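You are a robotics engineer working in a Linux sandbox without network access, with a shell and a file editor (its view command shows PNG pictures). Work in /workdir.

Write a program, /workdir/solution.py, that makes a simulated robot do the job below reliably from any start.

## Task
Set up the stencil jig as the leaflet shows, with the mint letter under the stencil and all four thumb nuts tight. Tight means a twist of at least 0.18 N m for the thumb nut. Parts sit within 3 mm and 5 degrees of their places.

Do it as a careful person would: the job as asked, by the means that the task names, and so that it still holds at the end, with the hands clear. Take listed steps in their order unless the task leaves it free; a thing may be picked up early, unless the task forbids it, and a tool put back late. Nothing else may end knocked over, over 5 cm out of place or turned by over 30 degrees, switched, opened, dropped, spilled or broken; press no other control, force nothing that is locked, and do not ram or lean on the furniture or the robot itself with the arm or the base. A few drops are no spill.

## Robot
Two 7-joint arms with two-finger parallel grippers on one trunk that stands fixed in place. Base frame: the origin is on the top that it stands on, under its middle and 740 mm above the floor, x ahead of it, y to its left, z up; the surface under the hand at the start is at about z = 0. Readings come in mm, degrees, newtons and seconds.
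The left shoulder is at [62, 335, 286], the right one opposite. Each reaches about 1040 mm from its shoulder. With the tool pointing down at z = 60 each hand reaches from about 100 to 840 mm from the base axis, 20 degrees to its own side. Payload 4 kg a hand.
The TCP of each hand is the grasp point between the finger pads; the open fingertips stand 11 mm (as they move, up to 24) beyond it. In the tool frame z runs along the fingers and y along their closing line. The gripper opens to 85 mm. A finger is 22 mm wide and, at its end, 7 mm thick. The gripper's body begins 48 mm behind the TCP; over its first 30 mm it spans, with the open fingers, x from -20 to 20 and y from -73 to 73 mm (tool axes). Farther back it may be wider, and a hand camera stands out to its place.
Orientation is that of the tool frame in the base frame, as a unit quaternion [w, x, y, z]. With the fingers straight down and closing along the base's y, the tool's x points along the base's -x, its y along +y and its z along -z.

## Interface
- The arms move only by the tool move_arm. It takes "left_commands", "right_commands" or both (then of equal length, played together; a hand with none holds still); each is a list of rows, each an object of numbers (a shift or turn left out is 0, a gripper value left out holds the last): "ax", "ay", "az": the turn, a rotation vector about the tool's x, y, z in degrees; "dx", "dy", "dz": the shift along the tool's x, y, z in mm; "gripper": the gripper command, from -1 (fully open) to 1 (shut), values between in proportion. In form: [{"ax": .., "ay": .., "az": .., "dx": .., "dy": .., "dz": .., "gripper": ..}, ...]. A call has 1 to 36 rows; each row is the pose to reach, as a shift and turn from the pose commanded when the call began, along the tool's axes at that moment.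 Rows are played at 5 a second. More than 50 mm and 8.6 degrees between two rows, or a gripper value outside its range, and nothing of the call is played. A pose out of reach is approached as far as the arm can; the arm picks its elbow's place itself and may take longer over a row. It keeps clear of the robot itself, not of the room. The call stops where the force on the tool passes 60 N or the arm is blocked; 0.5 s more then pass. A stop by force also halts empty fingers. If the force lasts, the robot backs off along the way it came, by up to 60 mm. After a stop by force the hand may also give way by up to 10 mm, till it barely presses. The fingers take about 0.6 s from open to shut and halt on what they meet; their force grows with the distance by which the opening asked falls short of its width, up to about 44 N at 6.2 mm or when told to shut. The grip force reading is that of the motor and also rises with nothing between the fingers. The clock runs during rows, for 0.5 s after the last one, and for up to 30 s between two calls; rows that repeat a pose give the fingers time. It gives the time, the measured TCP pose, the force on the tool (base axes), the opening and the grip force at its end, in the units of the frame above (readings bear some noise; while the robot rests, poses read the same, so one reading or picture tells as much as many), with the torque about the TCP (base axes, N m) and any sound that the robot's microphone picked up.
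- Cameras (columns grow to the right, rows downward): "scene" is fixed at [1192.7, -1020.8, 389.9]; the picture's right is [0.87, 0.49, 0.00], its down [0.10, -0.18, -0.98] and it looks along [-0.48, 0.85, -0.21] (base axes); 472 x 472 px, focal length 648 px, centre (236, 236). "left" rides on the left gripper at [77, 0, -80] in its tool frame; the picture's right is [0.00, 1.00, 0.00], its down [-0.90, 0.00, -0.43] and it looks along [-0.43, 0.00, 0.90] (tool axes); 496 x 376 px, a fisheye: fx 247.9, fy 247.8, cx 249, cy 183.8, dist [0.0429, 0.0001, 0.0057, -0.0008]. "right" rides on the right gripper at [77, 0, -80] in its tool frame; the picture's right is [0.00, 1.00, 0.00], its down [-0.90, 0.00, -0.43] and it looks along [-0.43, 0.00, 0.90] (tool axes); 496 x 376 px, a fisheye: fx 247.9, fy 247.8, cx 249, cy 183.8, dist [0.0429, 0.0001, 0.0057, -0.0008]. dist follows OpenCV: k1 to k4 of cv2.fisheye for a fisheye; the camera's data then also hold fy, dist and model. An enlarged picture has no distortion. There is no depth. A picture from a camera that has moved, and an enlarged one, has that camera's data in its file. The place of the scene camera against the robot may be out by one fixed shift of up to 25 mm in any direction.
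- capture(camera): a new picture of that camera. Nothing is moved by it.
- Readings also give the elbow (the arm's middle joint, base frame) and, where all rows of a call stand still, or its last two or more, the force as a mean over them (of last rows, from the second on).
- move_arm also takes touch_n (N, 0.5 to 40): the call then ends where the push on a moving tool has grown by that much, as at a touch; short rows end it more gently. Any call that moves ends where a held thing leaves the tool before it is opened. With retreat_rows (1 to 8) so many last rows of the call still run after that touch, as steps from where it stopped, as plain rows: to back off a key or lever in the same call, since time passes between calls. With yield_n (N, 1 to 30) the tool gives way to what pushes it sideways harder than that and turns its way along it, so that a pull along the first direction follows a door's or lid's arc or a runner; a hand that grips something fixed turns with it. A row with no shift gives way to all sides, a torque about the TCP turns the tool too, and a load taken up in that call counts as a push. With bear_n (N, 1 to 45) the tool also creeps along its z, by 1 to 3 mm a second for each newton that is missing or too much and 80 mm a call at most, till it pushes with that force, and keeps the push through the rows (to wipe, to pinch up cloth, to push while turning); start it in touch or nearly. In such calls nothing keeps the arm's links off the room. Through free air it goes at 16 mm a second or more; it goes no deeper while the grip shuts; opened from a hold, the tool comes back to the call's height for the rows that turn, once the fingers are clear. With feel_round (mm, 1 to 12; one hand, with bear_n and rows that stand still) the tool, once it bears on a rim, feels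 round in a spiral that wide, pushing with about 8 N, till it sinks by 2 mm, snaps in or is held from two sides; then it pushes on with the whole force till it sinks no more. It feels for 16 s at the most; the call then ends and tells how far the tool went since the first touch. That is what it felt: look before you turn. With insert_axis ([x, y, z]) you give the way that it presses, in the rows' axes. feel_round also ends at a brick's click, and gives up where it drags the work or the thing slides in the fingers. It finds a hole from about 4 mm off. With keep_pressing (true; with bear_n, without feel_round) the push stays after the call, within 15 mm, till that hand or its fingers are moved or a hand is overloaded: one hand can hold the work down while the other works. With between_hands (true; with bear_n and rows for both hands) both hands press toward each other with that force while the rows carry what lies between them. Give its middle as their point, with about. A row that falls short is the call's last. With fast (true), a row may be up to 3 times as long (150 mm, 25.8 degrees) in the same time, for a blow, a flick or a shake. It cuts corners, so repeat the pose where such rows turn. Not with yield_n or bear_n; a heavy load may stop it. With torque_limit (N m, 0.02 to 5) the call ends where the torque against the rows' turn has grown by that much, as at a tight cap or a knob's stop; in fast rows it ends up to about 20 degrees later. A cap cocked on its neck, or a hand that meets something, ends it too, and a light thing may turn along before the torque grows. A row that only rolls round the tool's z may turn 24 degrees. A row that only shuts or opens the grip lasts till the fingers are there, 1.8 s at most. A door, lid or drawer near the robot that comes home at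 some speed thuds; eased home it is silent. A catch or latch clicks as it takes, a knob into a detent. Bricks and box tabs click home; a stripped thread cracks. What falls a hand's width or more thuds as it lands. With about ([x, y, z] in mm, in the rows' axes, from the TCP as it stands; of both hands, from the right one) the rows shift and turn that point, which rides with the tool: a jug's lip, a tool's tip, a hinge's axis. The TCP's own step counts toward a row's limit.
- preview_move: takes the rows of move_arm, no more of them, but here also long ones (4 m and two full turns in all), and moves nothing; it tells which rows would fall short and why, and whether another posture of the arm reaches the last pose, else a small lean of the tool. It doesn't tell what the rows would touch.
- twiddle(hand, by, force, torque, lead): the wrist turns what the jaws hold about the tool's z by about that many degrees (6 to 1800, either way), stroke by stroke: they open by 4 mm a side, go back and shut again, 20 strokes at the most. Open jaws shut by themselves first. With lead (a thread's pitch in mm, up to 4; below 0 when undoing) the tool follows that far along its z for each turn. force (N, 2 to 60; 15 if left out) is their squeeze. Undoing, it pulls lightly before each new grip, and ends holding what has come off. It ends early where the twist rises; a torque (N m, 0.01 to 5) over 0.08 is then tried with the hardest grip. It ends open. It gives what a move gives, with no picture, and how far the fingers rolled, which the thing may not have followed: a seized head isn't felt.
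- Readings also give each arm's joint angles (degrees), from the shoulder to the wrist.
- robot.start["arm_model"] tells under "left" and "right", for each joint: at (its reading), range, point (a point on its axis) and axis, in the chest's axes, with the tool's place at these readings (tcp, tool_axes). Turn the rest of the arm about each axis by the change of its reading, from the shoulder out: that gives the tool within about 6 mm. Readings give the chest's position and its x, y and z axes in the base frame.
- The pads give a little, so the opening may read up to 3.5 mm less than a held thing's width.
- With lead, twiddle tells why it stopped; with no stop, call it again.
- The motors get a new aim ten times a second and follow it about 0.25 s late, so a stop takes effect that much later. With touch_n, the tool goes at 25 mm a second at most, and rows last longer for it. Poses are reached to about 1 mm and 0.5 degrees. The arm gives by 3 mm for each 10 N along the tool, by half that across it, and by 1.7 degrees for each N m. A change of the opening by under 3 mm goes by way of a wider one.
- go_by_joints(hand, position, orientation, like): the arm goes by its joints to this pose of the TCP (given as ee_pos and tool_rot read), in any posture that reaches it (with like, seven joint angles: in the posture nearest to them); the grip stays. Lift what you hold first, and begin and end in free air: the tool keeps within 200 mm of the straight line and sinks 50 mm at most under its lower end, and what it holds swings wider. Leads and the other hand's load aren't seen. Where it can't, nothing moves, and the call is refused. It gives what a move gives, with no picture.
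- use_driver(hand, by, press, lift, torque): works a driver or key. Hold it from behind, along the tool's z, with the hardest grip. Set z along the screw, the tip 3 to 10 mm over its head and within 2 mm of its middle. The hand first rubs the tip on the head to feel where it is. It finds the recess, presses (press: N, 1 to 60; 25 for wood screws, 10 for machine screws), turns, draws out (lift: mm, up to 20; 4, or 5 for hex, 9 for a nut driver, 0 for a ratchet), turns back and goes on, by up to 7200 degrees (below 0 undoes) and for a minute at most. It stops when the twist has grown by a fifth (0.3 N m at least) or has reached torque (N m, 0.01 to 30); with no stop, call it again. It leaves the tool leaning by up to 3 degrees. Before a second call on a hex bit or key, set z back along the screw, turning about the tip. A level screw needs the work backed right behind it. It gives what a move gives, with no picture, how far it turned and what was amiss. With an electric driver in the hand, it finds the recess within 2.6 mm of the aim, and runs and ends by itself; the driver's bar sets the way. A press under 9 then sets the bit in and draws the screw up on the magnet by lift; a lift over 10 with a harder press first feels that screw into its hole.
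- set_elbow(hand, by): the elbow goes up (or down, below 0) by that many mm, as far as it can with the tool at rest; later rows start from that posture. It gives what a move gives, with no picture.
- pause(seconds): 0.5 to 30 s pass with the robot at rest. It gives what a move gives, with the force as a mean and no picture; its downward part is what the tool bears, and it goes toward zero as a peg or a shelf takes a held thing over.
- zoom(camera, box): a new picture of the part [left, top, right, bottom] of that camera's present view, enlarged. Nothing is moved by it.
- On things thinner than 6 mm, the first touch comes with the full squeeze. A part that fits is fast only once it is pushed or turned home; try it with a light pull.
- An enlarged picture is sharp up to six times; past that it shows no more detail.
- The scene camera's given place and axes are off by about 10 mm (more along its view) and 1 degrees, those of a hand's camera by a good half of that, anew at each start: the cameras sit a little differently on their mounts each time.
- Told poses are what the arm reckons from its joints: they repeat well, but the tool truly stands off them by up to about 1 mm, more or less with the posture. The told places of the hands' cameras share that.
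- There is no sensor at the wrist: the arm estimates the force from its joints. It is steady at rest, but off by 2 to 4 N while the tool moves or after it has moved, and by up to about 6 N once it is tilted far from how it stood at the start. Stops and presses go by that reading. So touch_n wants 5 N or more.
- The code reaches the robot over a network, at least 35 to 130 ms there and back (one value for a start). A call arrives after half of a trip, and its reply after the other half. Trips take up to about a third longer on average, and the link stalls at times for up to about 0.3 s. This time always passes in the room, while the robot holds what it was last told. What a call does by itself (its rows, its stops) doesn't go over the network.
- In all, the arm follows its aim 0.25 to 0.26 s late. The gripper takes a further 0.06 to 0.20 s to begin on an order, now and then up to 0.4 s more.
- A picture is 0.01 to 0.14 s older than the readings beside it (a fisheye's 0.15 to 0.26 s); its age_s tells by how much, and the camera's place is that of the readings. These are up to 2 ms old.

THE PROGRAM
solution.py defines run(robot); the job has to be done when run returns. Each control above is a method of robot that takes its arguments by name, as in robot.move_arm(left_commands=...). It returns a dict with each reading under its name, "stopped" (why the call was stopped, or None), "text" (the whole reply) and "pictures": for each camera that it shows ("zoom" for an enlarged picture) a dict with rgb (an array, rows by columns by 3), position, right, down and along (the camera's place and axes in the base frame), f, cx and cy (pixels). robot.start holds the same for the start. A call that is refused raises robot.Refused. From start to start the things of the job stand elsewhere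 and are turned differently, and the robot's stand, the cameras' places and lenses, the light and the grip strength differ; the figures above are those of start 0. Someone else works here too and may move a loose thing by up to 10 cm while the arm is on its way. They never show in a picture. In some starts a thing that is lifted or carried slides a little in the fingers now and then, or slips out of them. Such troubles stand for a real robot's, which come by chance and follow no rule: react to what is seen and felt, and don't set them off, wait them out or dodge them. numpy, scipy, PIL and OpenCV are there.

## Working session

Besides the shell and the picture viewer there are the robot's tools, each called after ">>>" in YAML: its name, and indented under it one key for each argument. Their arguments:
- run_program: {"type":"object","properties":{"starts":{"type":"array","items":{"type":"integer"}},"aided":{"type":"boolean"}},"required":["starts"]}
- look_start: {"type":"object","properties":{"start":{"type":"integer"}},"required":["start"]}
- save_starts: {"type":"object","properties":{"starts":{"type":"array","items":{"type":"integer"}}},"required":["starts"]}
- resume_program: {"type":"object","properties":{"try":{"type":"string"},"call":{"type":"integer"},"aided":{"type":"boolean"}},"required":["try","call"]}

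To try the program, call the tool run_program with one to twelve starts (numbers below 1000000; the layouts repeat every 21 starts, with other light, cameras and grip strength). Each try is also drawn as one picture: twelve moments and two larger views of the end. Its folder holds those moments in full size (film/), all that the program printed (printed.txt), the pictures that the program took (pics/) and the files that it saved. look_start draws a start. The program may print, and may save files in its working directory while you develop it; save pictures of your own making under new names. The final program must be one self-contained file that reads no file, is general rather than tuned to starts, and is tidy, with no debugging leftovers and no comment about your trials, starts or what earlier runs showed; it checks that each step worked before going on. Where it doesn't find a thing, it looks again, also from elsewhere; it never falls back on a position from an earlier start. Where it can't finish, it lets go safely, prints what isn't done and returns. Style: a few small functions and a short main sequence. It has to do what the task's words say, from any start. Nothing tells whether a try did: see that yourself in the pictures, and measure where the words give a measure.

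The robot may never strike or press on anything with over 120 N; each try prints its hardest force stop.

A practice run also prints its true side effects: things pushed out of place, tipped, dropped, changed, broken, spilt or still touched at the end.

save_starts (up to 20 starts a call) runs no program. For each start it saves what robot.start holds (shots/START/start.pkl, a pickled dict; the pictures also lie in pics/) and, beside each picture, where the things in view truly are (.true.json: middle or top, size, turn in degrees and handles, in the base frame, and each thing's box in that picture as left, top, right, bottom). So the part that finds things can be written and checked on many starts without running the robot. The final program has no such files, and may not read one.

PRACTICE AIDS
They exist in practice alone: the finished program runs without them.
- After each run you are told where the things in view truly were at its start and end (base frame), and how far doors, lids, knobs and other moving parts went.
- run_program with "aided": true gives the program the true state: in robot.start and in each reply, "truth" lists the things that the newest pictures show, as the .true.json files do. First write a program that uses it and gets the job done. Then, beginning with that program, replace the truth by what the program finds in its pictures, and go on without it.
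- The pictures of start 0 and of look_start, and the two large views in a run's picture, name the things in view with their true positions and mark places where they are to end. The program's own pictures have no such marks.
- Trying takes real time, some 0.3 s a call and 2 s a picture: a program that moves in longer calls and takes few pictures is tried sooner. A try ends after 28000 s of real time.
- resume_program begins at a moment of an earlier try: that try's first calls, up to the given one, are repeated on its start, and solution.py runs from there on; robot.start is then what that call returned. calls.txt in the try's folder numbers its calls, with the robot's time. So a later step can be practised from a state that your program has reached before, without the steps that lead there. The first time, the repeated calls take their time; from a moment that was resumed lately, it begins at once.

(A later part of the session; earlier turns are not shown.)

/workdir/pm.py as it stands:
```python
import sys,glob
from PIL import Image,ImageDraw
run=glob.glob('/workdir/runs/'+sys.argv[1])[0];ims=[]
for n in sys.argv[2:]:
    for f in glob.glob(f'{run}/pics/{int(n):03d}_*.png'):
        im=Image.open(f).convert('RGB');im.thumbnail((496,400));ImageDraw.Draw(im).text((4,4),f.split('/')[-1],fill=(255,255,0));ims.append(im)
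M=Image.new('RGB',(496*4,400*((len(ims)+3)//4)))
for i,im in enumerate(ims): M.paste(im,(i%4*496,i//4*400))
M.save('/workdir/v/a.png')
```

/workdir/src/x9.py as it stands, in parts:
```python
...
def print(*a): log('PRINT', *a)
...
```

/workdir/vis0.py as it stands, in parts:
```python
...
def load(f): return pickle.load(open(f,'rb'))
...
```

>>> run_program:
  starts: [192,193,195,196,197,198,199,200,201,202,203,204]

```text
start 192: the program ran to its end; ended at 1212 s after 322 calls; force stops 0; side effects: none; picture: runs/042_start192/film.png
truly, at the start (base frame, mm): stencil jig middle [460.0, -30.0, 33.0], turned 90.0 degrees; side rail middle [391.0, 133.0, 9.0], turned 86.0 degrees; end stop middle [550.0, 333.0, 8.0], turned 68.0 degrees; side rail middle [471.0, 213.0, 9.0], turned 81.0 degrees; end stop middle [405.0, 342.0, 8.0], turned 78.0 degrees; small serif letter middle [349.0, -428.0, 9.0], turned 126.0 degrees; stencil frame middle [444.0, -254.0, 7.0], turned 89.0 degrees; thumb nut middle [572.0, -260.0, 10.0], turned 83.0 degrees; thumb nut middle [638.0, -182.0, 10.0], turned 102.0 degrees; thumb nut middle [625.0, 21.0, 10.0], turned 99.0 degrees; thumb nut middle [617.0, 124.0, 10.0], turned 83.0 degrees; leaflet middle [174.0, 58.0, 133.0], turned 92.0 degrees
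truly, at the end (base frame, mm): stencil jig middle [461.0, -30.0, 33.0], turned 90.0 degrees; side rail middle [461.0, -92.0, 35.0], turned 90.0 degrees; side rail middle [461.0, 30.0, 35.0], turned 90.0 degrees; small serif letter middle [461.0, -30.0, 35.0], turned 90.0 degrees; stencil frame middle [462.0, -30.0, 50.0], turned 90.0 degrees; thumb nut middle [541.0, -91.0, 66.0], turned 42.0 degrees; thumb nut middle [381.0, -92.0, 66.0], turned 62.0 degrees; thumb nut middle [541.0, 31.0, 66.0], turned 59.0 degrees; thumb nut middle [381.0, 30.0, 66.0], turned 42.0 degrees
Setback: the end stop is no longer where it was.

start 193: the program ran to its end; ended at 1205 s after 313 calls; force stops 0; side effects: none; picture: runs/042_start193/film.png
truly, at the start (base frame, mm): stencil jig middle [460.0, 70.0, 33.0], turned 90.0 degrees; side rail middle [464.0, 252.0, 9.0], turned 92.0 degrees; end stop middle [564.0, 343.0, 8.0], turned 61.0 degrees; side rail middle [338.0, 316.0, 9.0], turned 97.0 degrees; end stop middle [496.0, 395.0, 8.0], turned 83.0 degrees; small serif letter middle [448.0, -330.0, 9.0], turned 94.0 degrees; stencil frame middle [476.0, -154.0, 7.0], turned 88.0 degrees; thumb nut middle [619.0, -141.0, 10.0], turned 58.0 degrees; thumb nut middle [611.0, -56.0, 10.0], turned 78.0 degrees; thumb nut middle [647.0, 173.0, 10.0], turned 86.0 degrees; thumb nut middle [612.0, 245.0, 10.0], turned 95.0 degrees; leaflet middle [197.0, -9.0, 133.0], turned 81.0 degrees
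truly, at the end (base frame, mm): stencil jig middle [459.0, 70.0, 33.0], turned 90.0 degrees; side rail middle [460.0, 9.0, 35.0], turned 90.0 degrees; end stop middle [530.0, 71.0, 34.0], turned 90.0 degrees; side rail middle [459.0, 130.0, 35.0], turned 90.0 degrees; small serif letter middle [459.0, 70.0, 35.0], turned 90.0 degrees; stencil frame middle [458.0, 70.0, 50.0], turned 90.0 degrees; thumb nut middle [539.0, 9.0, 66.0], turned 14.0 degrees; thumb nut middle [379.0, 8.0, 66.0], turned 33.0 degrees; thumb nut middle [538.0, 131.0, 66.0], turned 36.0 degrees; thumb nut middle [378.0, 130.0, 66.0], turned 69.0 degrees

start 195: the program ran to its end; ended at 1249 s after 343 calls; force stops 0; side effects: none; picture: runs/042_start195/film.png
truly, at the start (base frame, mm): stencil jig middle [460.0, -130.0, 33.0], turned 90.0 degrees; side rail middle [426.0, 40.0, 9.0], turned 101.0 degrees; end stop middle [457.0, 244.0, 8.0], turned 74.0 degrees; side rail middle [443.0, 122.0, 9.0], turned 87.0 degrees; end stop middle [348.0, 239.0, 8.0], turned 103.0 degrees; small serif letter middle [476.0, -543.0, 9.0], turned 79.0 degrees; stencil frame middle [391.0, -352.0, 7.0], turned 93.0 degrees; thumb nut middle [652.0, -351.0, 10.0], turned 90.0 degrees; thumb nut middle [580.0, -336.0, 10.0], turned 73.0 degrees; thumb nut middle [635.0, -25.0, 10.0], turned 111.0 degrees; thumb nut middle [578.0, 99.0, 10.0], turned 112.0 degrees; leaflet middle [206.0, -28.0, 133.0], turned 87.0 degrees
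truly, at the end (base frame, mm): stencil jig middle [458.0, -133.0, 33.0], turned 90.0 degrees; side rail middle [458.0, -194.0, 35.0], turned 90.0 degrees; side rail middle [459.0, -72.0, 35.0], turned 90.0 degrees; small serif letter middle [458.0, -133.0, 35.0], turned 90.0 degrees; stencil frame middle [458.0, -132.0, 50.0], turned 89.0 degrees; thumb nut middle [537.0, -195.0, 66.0], turned 47.0 degrees; thumb nut middle [377.0, -194.0, 66.0], turned 27.0 degrees; thumb nut middle [538.0, -73.0, 66.0], turned 60.0 degrees; thumb nut middle [378.0, -72.0, 66.0], turned 65.0 degrees
Setback: the stencil frame is no longer where it was.

start 196: the program ran to its end; ended at 1207 s after 326 calls; force stops 0; side effects: none; picture: runs/042_start196/film.png
truly, at the start (base frame, mm): stencil jig middle [460.0, -30.0, 33.0], turned 90.0 degrees; side rail middle [431.0, 135.0, 9.0], turned 91.0 degrees; end stop middle [444.0, 359.0, 8.0], turned 100.0 degrees; side rail middle [466.0, 212.0, 9.0], turned 76.0 degrees; end stop middle [287.0, 305.0, 8.0], turned 79.0 degrees; small serif letter middle [432.0, -421.0, 9.0], turned 99.0 degrees; stencil frame middle [453.0, -252.0, 7.0], turned 88.0 degrees; thumb nut middle [601.0, -265.0, 10.0], turned 84.0 degrees; thumb nut middle [608.0, -67.0, 10.0], turned 103.0 degrees; thumb nut middle [642.0, 5.0, 10.0], turned 118.0 degrees; thumb nut middle [584.0, 126.0, 10.0], turned 67.0 degrees; leaflet middle [208.0, 20.0, 133.0], turned 89.0 degrees
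truly, at the end (base frame, mm): stencil jig middle [461.0, -29.0, 33.0], turned 90.0 degrees; side rail middle [460.0, -90.0, 35.0], turned 90.0 degrees; end stop middle [533.0, -29.0, 34.0], turned 90.0 degrees; side rail middle [461.0, 32.0, 35.0], turned 90.0 degrees; small serif letter middle [461.0, -29.0, 35.0], turned 90.0 degrees; stencil frame middle [462.0, -28.0, 50.0], turned 90.0 degrees; thumb nut middle [541.0, -90.0, 66.0], turned 48.0 degrees; thumb nut middle [381.0, -89.0, 66.0], turned 62.0 degrees; thumb nut middle [541.0, 32.0, 66.0], turned 77.0 degrees; thumb nut middle [381.0, 33.0, 66.0], turned 36.0 degrees

start 197: the program ran to its end; ended at 1186 s after 327 calls; force stops 0; side effects: none; picture: runs/042_start197/film.png
truly, at the start (base frame, mm): stencil jig middle [460.0, -30.0, 33.0], turned 90.0 degrees; side rail middle [412.0, 162.0, 9.0], turned 89.0 degrees; end stop middle [319.0, 286.0, 8.0], turned 92.0 degrees; side rail middle [461.0, 229.0, 9.0], turned 94.0 degrees; end stop middle [428.0, 325.0, 8.0], turned 118.0 degrees; small serif letter middle [318.0, -420.0, 9.0], turned 104.0 degrees; stencil frame middle [473.0, -259.0, 7.0], turned 87.0 degrees; thumb nut middle [644.0, -215.0, 10.0], turned 113.0 degrees; thumb nut middle [625.0, -112.0, 10.0], turned 61.0 degrees; thumb nut middle [607.0, 77.0, 10.0], turned 83.0 degrees; thumb nut middle [612.0, 185.0, 10.0], turned 113.0 degrees; leaflet middle [170.0, -3.0, 133.0], turned 89.0 degrees
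truly, at the end (base frame, mm): stencil jig middle [460.0, -30.0, 33.0], turned 90.0 degrees; side rail middle [460.0, -91.0, 35.0], turned 90.0 degrees; side rail middle [459.0, 31.0, 35.0], turned 90.0 degrees; end stop middle [532.0, -30.0, 34.0], turned 90.0 degrees; small serif letter middle [461.0, -30.0, 35.0], turned 90.0 degrees; stencil frame middle [460.0, -30.0, 50.0], turned 90.0 degrees; thumb nut middle [540.0, -91.0, 66.0], turned 81.0 degrees; thumb nut middle [380.0, -91.0, 66.0], turned 28.0 degrees; thumb nut middle [380.0, 31.0, 66.0], turned 50.0 degrees; thumb nut middle [540.0, 31.0, 66.0], turned -22.0 degrees
Setback: the thumb nut is no longer where it was.

start 198: the program ran to its end; ended at 1198 s after 315 calls; force stops 0; side effects: none; picture: runs/042_start198/film.png
truly, at the start (base frame, mm): stencil jig middle [460.0, 70.0, 33.0], turned 90.0 degrees; side rail middle [471.0, 240.0, 9.0], turned 94.0 degrees; end stop middle [460.0, 411.0, 8.0], turned 114.0 degrees; side rail middle [341.0, 304.0, 9.0], turned 89.0 degrees; end stop middle [263.0, 372.0, 8.0], turned 58.0 degrees; small serif letter middle [434.0, -299.0, 9.0], turned 82.0 degrees; stencil frame middle [445.0, -151.0, 7.0], turned 91.0 degrees; thumb nut middle [588.0, -172.0, 10.0], turned 95.0 degrees; thumb nut middle [619.0, -101.0, 10.0], turned 76.0 degrees; thumb nut middle [660.0, 172.0, 10.0], turned 91.0 degrees; thumb nut middle [624.0, 283.0, 10.0], turned 119.0 degrees; leaflet middle [209.0, -46.0, 133.0], turned 87.0 degrees
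truly, at the end (base frame, mm): stencil jig middle [459.0, 69.0, 33.0], turned 91.0 degrees; side rail middle [461.0, 8.0, 35.0], turned 91.0 degrees; end stop middle [531.0, 70.0, 34.0], turned 91.0 degrees; side rail middle [458.0, 129.0, 35.0], turned 91.0 degrees; small serif letter middle [459.0, 69.0, 35.0], turned 91.0 degrees; stencil frame middle [460.0, 69.0, 50.0], turned 91.0 degrees; thumb nut middle [540.0, 10.0, 66.0], turned 61.0 degrees; thumb nut middle [381.0, 7.0, 66.0], turned 28.0 degrees; thumb nut middle [538.0, 132.0, 66.0], turned 60.0 degrees; thumb nut middle [378.0, 129.0, 66.0], turned 73.0 degrees

start 199: the program ran to its end; ended at 1222 s after 328 calls; force stops 0; side effects: none; picture: runs/042_start199/film.png
truly, at the start (base frame, mm): stencil jig middle [460.0, -30.0, 33.0], turned 90.0 degrees; side rail middle [463.0, 162.0, 9.0], turned 87.0 degrees; end stop middle [497.0, 327.0, 8.0], turned 106.0 degrees; side rail middle [467.0, 236.0, 9.0], turned 89.0 degrees; end stop middle [374.0, 337.0, 8.0], turned 77.0 degrees; small serif letter middle [342.0, -404.0, 9.0], turned 83.0 degrees; stencil frame middle [442.0, -251.0, 7.0], turned 88.0 degrees; thumb nut middle [571.0, -253.0, 10.0], turned 84.0 degrees; thumb nut middle [615.0, -151.0, 10.0], turned 127.0 degrees; thumb nut middle [617.0, 21.0, 10.0], turned 88.0 degrees; thumb nut middle [641.0, 82.0, 10.0], turned 120.0 degrees; leaflet middle [221.0, 38.0, 133.0], turned 90.0 degrees
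truly, at the end (base frame, mm): stencil jig middle [461.0, -30.0, 33.0], turned 89.0 degrees; side rail middle [460.0, -91.0, 35.0], turned 89.0 degrees; end stop middle [533.0, -31.0, 34.0], turned 89.0 degrees; side rail middle [461.0, 31.0, 35.0], turned 89.0 degrees; small serif letter middle [461.0, -29.0, 35.0], turned 89.0 degrees; stencil frame middle [462.0, -30.0, 50.0], turned 89.0 degrees; thumb nut middle [540.0, -92.0, 66.0], turned 42.0 degrees; thumb nut middle [380.0, -90.0, 66.0], turned 82.0 degrees; thumb nut middle [542.0, 30.0, 66.0], turned 42.0 degrees; thumb nut middle [382.0, 32.0, 66.0], turned 78.0 degrees
Setback: the letter is no longer where it was.

start 200: the program ran to its end; ended at 1241 s after 342 calls; force stops 0; side effects: none; picture: runs/042_start200/film.png
truly, at the start (base frame, mm): stencil jig middle [460.0, -30.0, 33.0], turned 90.0 degrees; side rail middle [438.0, 136.0, 9.0], turned 85.0 degrees; end stop middle [476.0, 321.0, 8.0], turned 108.0 degrees; side rail middle [455.0, 223.0, 9.0], turned 89.0 degrees; end stop middle [328.0, 298.0, 8.0], turned 92.0 degrees; small serif letter middle [493.0, -422.0, 9.0], turned 81.0 degrees; stencil frame middle [433.0, -256.0, 7.0], turned 84.0 degrees; thumb nut middle [653.0, -260.0, 10.0], turned 85.0 degrees; thumb nut middle [585.0, -236.0, 10.0], turned 83.0 degrees; thumb nut middle [657.0, 53.0, 10.0], turned 108.0 degrees; thumb nut middle [597.0, 158.0, 10.0], turned 70.0 degrees; leaflet middle [213.0, 5.0, 133.0], turned 90.0 degrees
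truly, at the end (base frame, mm): stencil jig middle [460.0, -31.0, 33.0], turned 90.0 degrees; side rail middle [460.0, -91.0, 35.0], turned 90.0 degrees; end stop middle [532.0, -30.0, 34.0], turned 90.0 degrees; side rail middle [460.0, 30.0, 35.0], turned 90.0 degrees; small serif letter middle [460.0, -31.0, 35.0], turned 90.0 degrees; stencil frame middle [459.0, -31.0, 50.0], turned 90.0 degrees; thumb nut middle [540.0, -92.0, 66.0], turned 51.0 degrees; thumb nut middle [380.0, -92.0, 66.0], turned 42.0 degrees; thumb nut middle [539.0, 30.0, 66.0], turned 70.0 degrees; thumb nut middle [379.0, 30.0, 66.0], turned 41.0 degrees
Setback: the left arm was stopped in row 9 (left hand): the held thing left the tool; the commanded pose is now the measured one.

start 201: the program ran to its end; ended at 1208 s after 314 calls; force stops 0; side effects: none; picture: runs/042_start201/film.png
truly, at the start (base frame, mm): stencil jig middle [460.0, -30.0, 33.0], turned 90.0 degrees; side rail middle [446.0, 137.0, 9.0], turned 94.0 degrees; end stop middle [529.0, 294.0, 8.0], turned 52.0 degrees; side rail middle [459.0, 222.0, 9.0], turned 88.0 degrees; end stop middle [353.0, 307.0, 8.0], turned 82.0 degrees; small serif letter middle [412.0, -423.0, 9.0], turned 73.0 degrees; stencil frame middle [474.0, -255.0, 7.0], turned 89.0 degrees; thumb nut middle [632.0, -249.0, 10.0], turned 78.0 degrees; thumb nut middle [621.0, -64.0, 10.0], turned 80.0 degrees; thumb nut middle [654.0, 51.0, 10.0], turned 118.0 degrees; thumb nut middle [624.0, 143.0, 10.0], turned 61.0 degrees; leaflet middle [222.0, 26.0, 133.0], turned 92.0 degrees
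truly, at the end (base frame, mm): stencil jig middle [460.0, -30.0, 33.0], turned 90.0 degrees; side rail middle [461.0, -91.0, 35.0], turned 90.0 degrees; end stop middle [532.0, -30.0, 34.0], turned 90.0 degrees; side rail middle [459.0, 31.0, 35.0], turned 90.0 degrees; small serif letter middle [461.0, -30.0, 35.0], turned 90.0 degrees; stencil frame middle [460.0, -30.0, 50.0], turned 90.0 degrees; thumb nut middle [540.0, -91.0, 66.0], turned 43.0 degrees; thumb nut middle [540.0, 31.0, 66.0], turned 39.0 degrees; thumb nut middle [380.0, -91.0, 66.0], turned 79.0 degrees; thumb nut middle [380.0, 31.0, 66.0], turned 28.0 degrees
Setback: the thumb nut is no longer where it was.

start 202: the program ran to its end; ended at 1195 s after 330 calls; force stops 0; side effects: none; picture: runs/042_start202/film.png
truly, at the start (base frame, mm): stencil jig middle [460.0, -30.0, 33.0], turned 90.0 degrees; side rail middle [484.0, 128.0, 9.0], turned 89.0 degrees; end stop middle [574.0, 313.0, 8.0], turned 113.0 degrees; side rail middle [464.0, 221.0, 9.0], turned 90.0 degrees; end stop middle [261.0, 270.0, 8.0], turned 69.0 degrees; small serif letter middle [542.0, -414.0, 9.0], turned 80.0 degrees; stencil frame middle [450.0, -258.0, 7.0], turned 90.0 degrees; thumb nut middle [648.0, -213.0, 10.0], turned 53.0 degrees; thumb nut middle [647.0, -52.0, 10.0], turned 117.0 degrees; thumb nut middle [649.0, 0.0, 10.0], turned 76.0 degrees; thumb nut middle [660.0, 198.0, 10.0], turned 87.0 degrees; leaflet middle [188.0, -12.0, 133.0], turned 83.0 degrees
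truly, at the end (base frame, mm): stencil jig middle [460.0, -31.0, 33.0], turned 91.0 degrees; side rail middle [461.0, -92.0, 35.0], turned 91.0 degrees; end stop middle [532.0, -29.0, 34.0], turned 92.0 degrees; side rail middle [458.0, 30.0, 35.0], turned 91.0 degrees; small serif letter middle [460.0, -30.0, 35.0], turned 91.0 degrees; stencil frame middle [460.0, -31.0, 50.0], turned 91.0 degrees; thumb nut middle [541.0, -90.0, 66.0], turned 15.0 degrees; thumb nut middle [381.0, -93.0, 66.0], turned 79.0 degrees; thumb nut middle [538.0, 32.0, 66.0], turned 37.0 degrees; thumb nut middle [378.0, 29.0, 66.0], turned 56.0 degrees

start 203: the program ran to its end; ended at 1186 s after 310 calls; force stops 0; side effects: none; picture: runs/042_start203/film.png
truly, at the start (base frame, mm): stencil jig middle [460.0, -30.0, 33.0], turned 90.0 degrees; side rail middle [464.0, 148.0, 9.0], turned 99.0 degrees; end stop middle [430.0, 348.0, 8.0], turned 93.0 degrees; side rail middle [413.0, 225.0, 9.0], turned 83.0 degrees; end stop middle [379.0, 332.0, 8.0], turned 96.0 degrees; small serif letter middle [466.0, -408.0, 9.0], turned 90.0 degrees; stencil frame middle [444.0, -250.0, 7.0], turned 89.0 degrees; thumb nut middle [601.0, -281.0, 10.0], turned 94.0 degrees; thumb nut middle [621.0, -126.0, 10.0], turned 81.0 degrees; thumb nut middle [619.0, 76.0, 10.0], turned 95.0 degrees; thumb nut middle [561.0, 228.0, 10.0], turned 67.0 degrees; leaflet middle [191.0, 58.0, 133.0], turned 88.0 degrees
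truly, at the end (base frame, mm): stencil jig middle [458.0, -31.0, 33.0], turned 89.0 degrees; side rail middle [457.0, -92.0, 35.0], turned 89.0 degrees; end stop middle [531.0, -32.0, 34.0], turned 89.0 degrees; side rail middle [459.0, 30.0, 35.0], turned 89.0 degrees; small serif letter middle [459.0, -30.0, 35.0], turned 89.0 degrees; stencil frame middle [459.0, -31.0, 50.0], turned 89.0 degrees; thumb nut middle [537.0, -93.0, 66.0], turned 50.0 degrees; thumb nut middle [377.0, -90.0, 66.0], turned 31.0 degrees; thumb nut middle [539.0, 29.0, 66.0], turned 51.0 degrees; thumb nut middle [379.0, 32.0, 66.0], turned -69.0 degrees

start 204: the program ran to its end; ended at 1213 s after 316 calls; force stops 0; side effects: none; picture: runs/042_start204/film.png
truly, at the start (base frame, mm): stencil jig middle [460.0, -30.0, 33.0], turned 90.0 degrees; side rail middle [459.0, 133.0, 9.0], turned 97.0 degrees; end stop middle [471.0, 351.0, 8.0], turned 93.0 degrees; side rail middle [415.0, 219.0, 9.0], turned 100.0 degrees; end stop middle [334.0, 311.0, 8.0], turned 87.0 degrees; small serif letter middle [455.0, -419.0, 9.0], turned 80.0 degrees; stencil frame middle [437.0, -247.0, 7.0], turned 88.0 degrees; thumb nut middle [635.0, -256.0, 10.0], turned 86.0 degrees; thumb nut middle [616.0, -103.0, 10.0], turned 62.0 degrees; thumb nut middle [657.0, 88.0, 10.0], turned 89.0 degrees; thumb nut middle [608.0, 197.0, 10.0], turned 91.0 degrees; leaflet middle [185.0, 28.0, 133.0], turned 96.0 degrees
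truly, at the end (base frame, mm): stencil jig middle [461.0, -31.0, 33.0], turned 90.0 degrees; side rail middle [462.0, -92.0, 35.0], turned 90.0 degrees; end stop middle [534.0, -31.0, 34.0], turned 90.0 degrees; side rail middle [462.0, 30.0, 35.0], turned 90.0 degrees; small serif letter middle [461.0, -31.0, 35.0], turned 90.0 degrees; stencil frame middle [462.0, -31.0, 50.0], turned 90.0 degrees; thumb nut middle [542.0, -92.0, 66.0], turned 44.0 degrees; thumb nut middle [382.0, -92.0, 66.0], turned 9.0 degrees; thumb nut middle [541.0, 30.0, 66.0], turned 41.0 degrees; thumb nut middle [381.0, 30.0, 66.0], turned 45.0 degrees
Setback: the letter is no longer where it was.
```

```bash
cd /workdir && cat > chk.py <<'EOF'
import glob, json, sys, numpy as np
from PIL import Image, ImageDraw
runs = sorted(sum([glob.glob(f'/workdir/runs/{a}_*') for a in sys.argv[1:]], []))
tiles = []
for run in runs:
    calls = [l.split() for l in open(run + '/calls.txt')]
    pics = []
    for f in sorted(glob.glob(run + '/pics/*.json')):
        if 'true' in f or 'zoom' in f or 'scene' in f: continue
        d = json.load(open(f)); pics.append((f, d))
    if run is runs[0]: print(pics[5][0], list(pics[5][1]))
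    break
EOF
python3 chk.py 041 042; ls runs/042_start203/pics | wc -l; ls runs/042_start203/pics | tail -30; tail -45 runs/042_start203/calls.txt | tr '\n' ';'
```

```text
/workdir/runs/041_start189/pics/016_right.json ['position', 'right', 'down', 'along', 'f', 'cx', 'cy', 'fy', 'dist', 'model', 'age_s']
238
288_left.json
288_left.png
289_zoom.json
289_zoom.png
312_left.json
312_left.png
313_zoom.json
313_zoom.png
315_left.json
315_left.png
318_right.json
318_right.png
320_right.json
320_right.png
324_right.json
324_right.png
325_zoom.json
325_zoom.png
328_right.json
328_right.png
329_zoom.json
329_zoom.png
331_right.json
331_right.png
332_zoom.json
332_zoom.png
355_right.json
355_right.png
356_zoom.json
356_zoom.png
266 935.7 s twiddle;267 937.1 s move_arm;268 938.4 s move_arm;269 938.5 s capture;270 938.6 s zoom;271 940.9 s move_arm;272 940.9 s capture;273 944.6 s move_arm;274 947.8 s move_arm;275 947.9 s capture;276 951.7 s move_arm;277 951.8 s capture;278 953.6 s move_arm;279 954.5 s move_arm;280 957.3 s move_arm;281 957.4 s capture;282 957.5 s zoom;283 960.3 s move_arm;284 960.4 s capture;285 960.5 s zoom;286 961.7 s move_arm;287 961.8 s capture;288 961.9 s zoom;289 962.8 s move_arm;290 964.8 s move_arm;291 966.1 s move_arm;292 968.4 s move_arm;293 973.5 s move_arm;294 974.3 s move_arm;295 975.4 s move_arm;296 978.9 s move_arm;297 1039.6 s twiddle;298 1042.5 s move_arm;299 1104.7 s twiddle;300 1107.7 s move_arm;301 1149.3 s twiddle;302 1150.5 s move_arm;303 1165.1 s twiddle;304 1167.1 s move_arm;305 1179.2 s twiddle;306 1180.1 s move_arm;307 1181.5 s move_arm;308 1181.6 s capture;309 1181.7 s zoom;310 1185.6 s move_arm;
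```

```bash
cd /workdir && cat > chk.py <<'EOF'
import glob, json, sys, numpy as np
from PIL import Image, ImageDraw
runs = sorted(sum([glob.glob(f'/workdir/runs/{a}_*') for a in sys.argv[1:]], []))
tiles = []
for run in runs:
    pics = []
    for f in sorted(glob.glob(run + '/pics/*.json')):
        if 'true' in f or 'zoom' in f or 'scene' in f: continue
        d = json.load(open(f)); pics.append((f, d))
    # lookouts: camera at x~577, z~370
    look = [(f, d) for f, d in pics if abs(d['position'][0] - 577) < 15 and abs(d['position'][2] - 370) < 15]
    # nut picks: camera low over the table, late in the run
    low = [(f[-14:], round(np.degrees(np.arctan2(d['right'][0], -d['right'][1])))) for f, d in pics if d['position'][2] < 150 and d['position'][0] > 540]
    print(run[-8:], len(look), [h for _, h in low[-4:]])
    mint = []
    for f, d in look[2:]:
        im = np.asarray(Image.open(f[:-4] + 'png').convert('RGB')).astype(int)
        mint.append(f)
    # the lookout before the frame is fetched: last one with much blue at the middle
    best = None
    for f in mint:
        im = np.asarray(Image.open(f[:-4] + 'png').convert('RGB')).astype(int)[70:260, 130:370]
        blue = ((im[..., 2] - im[..., 0] > 45)).sum()
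        if best is None or blue > 0.8 * best[0]: best = (max(blue, best[0] if best else 0), f)
    t = Image.open(best[1][:-4] + 'png').convert('RGB').crop((120, 50, 380, 270)).resize((325, 275))
    ImageDraw.Draw(t).text((4, 4), run[-8:] + ' ' + best[1].split('/')[-1], fill=(255, 255, 0)); tiles.append(t)
M = Image.new('RGB', (325 * 5, 275 * ((len(tiles) + 4) // 5)))
for i, t in enumerate(tiles): M.paste(t, (i % 5 * 325, i // 5 * 275))
M.save('/workdir/v/a.png')
EOF
python3 chk.py 041 042
```

```text
start189 16 [0, 0, 0, 1]
start190 14 [0, 0, -1, -1]
start191 14 [0, -1, 0, 0]
start192 14 [0, 1, 0, 0]
start193 12 [0, 0, 0, 1]
start195 14 [0, -1, -1, -1]
start196 12 [0, 0, 0, 0]
start197 14 [0, 0, 0, 0]
start198 12 [0, 0, 1, 1]
start199 14 [0, 0, 0, 0]
start200 14 [0, 0, 0, 0]
start201 14 [0, 0, 0, 0]
start202 12 [0, -1, 0, 1]
start203 12 [0, 89, -1, -1]
start204 14 [0, 0, 0, -1]
```

View /workdir/v/a.png

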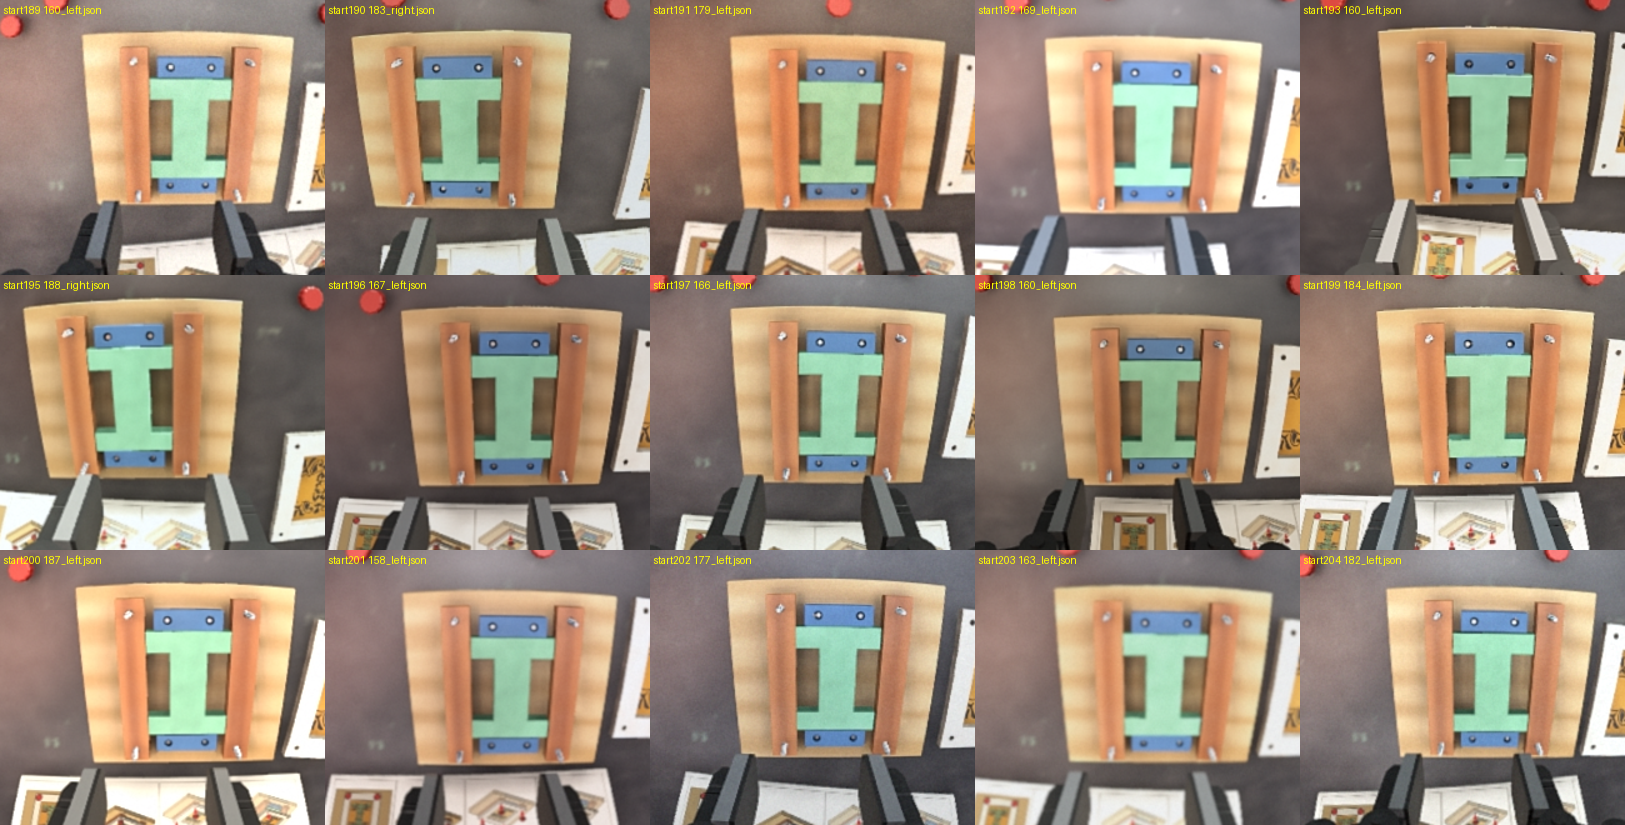

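```bash
cd /workdir && python3 - <<'EOF'
import glob, json, numpy as np
for run in ('042_start197','042_start200','041_start189'):
    out=[]
    for f in sorted(glob.glob(f'runs/{run}/pics/*.json')):
        if 'true' in f or 'zoom' in f or 'scene' in f: continue
        d=json.load(open(f)); p=d['position']
        h=round(np.degrees(np.arctan2(d['right'][0], -d['right'][1])))
        n=f.split('/')[-1][:5]
        if run.endswith('197'):
            if int(n[:3])>190 and abs(h)>20: out.append((n,[round(v) for v in p],h))
        elif p[2]>230 and int(n[:3])>45: out.append((n,round(p[2])))
    print(run,out)
EOF
```

```text
042_start197 [('296_l', [530, 272, 206], 90), ('299_l', [531, 272, 131], 90)]
042_start200 [('064_l', 369), ('090_l', 369), ('117_r', 370), ('143_l', 369), ('156_l', 369), ('158_l', 369), ('161_l', 245), ('163_l', 245), ('187_l', 370), ('212_r', 369), ('256_r', 370), ('313_l', 370), ('351_l', 370)]
041_start189 [('063_l', 369), ('086_l', 369), ('110_r', 369), ('136_l', 371), ('160_l', 370), ('182_r', 368), ('227_r', 369), ('268_l', 370), ('279_l', 369), ('281_l', 369), ('283_l', 245), ('286_l', 245), ('299_l', 370), ('301_l', 370), ('304_r', 244), ('307_r', 244), ('365_r', 369)]
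```

```bash
cd /workdir && python3 pm.py 042_start200 143 158 161 187 && cp v/a.png v/b1.png && python3 pm.py 041_start189 268 281 283 301 && cp v/a.png v/b2.png && python3 - <<'EOF'
from PIL import Image
a,b=Image.open('v/b1.png'),Image.open('v/b2.png')
M=Image.new('RGB',(a.width,800));M.paste(a,(0,0));M.paste(b,(0,400));M.save('v/c.png')
EOF
```

```text
(no output)
```

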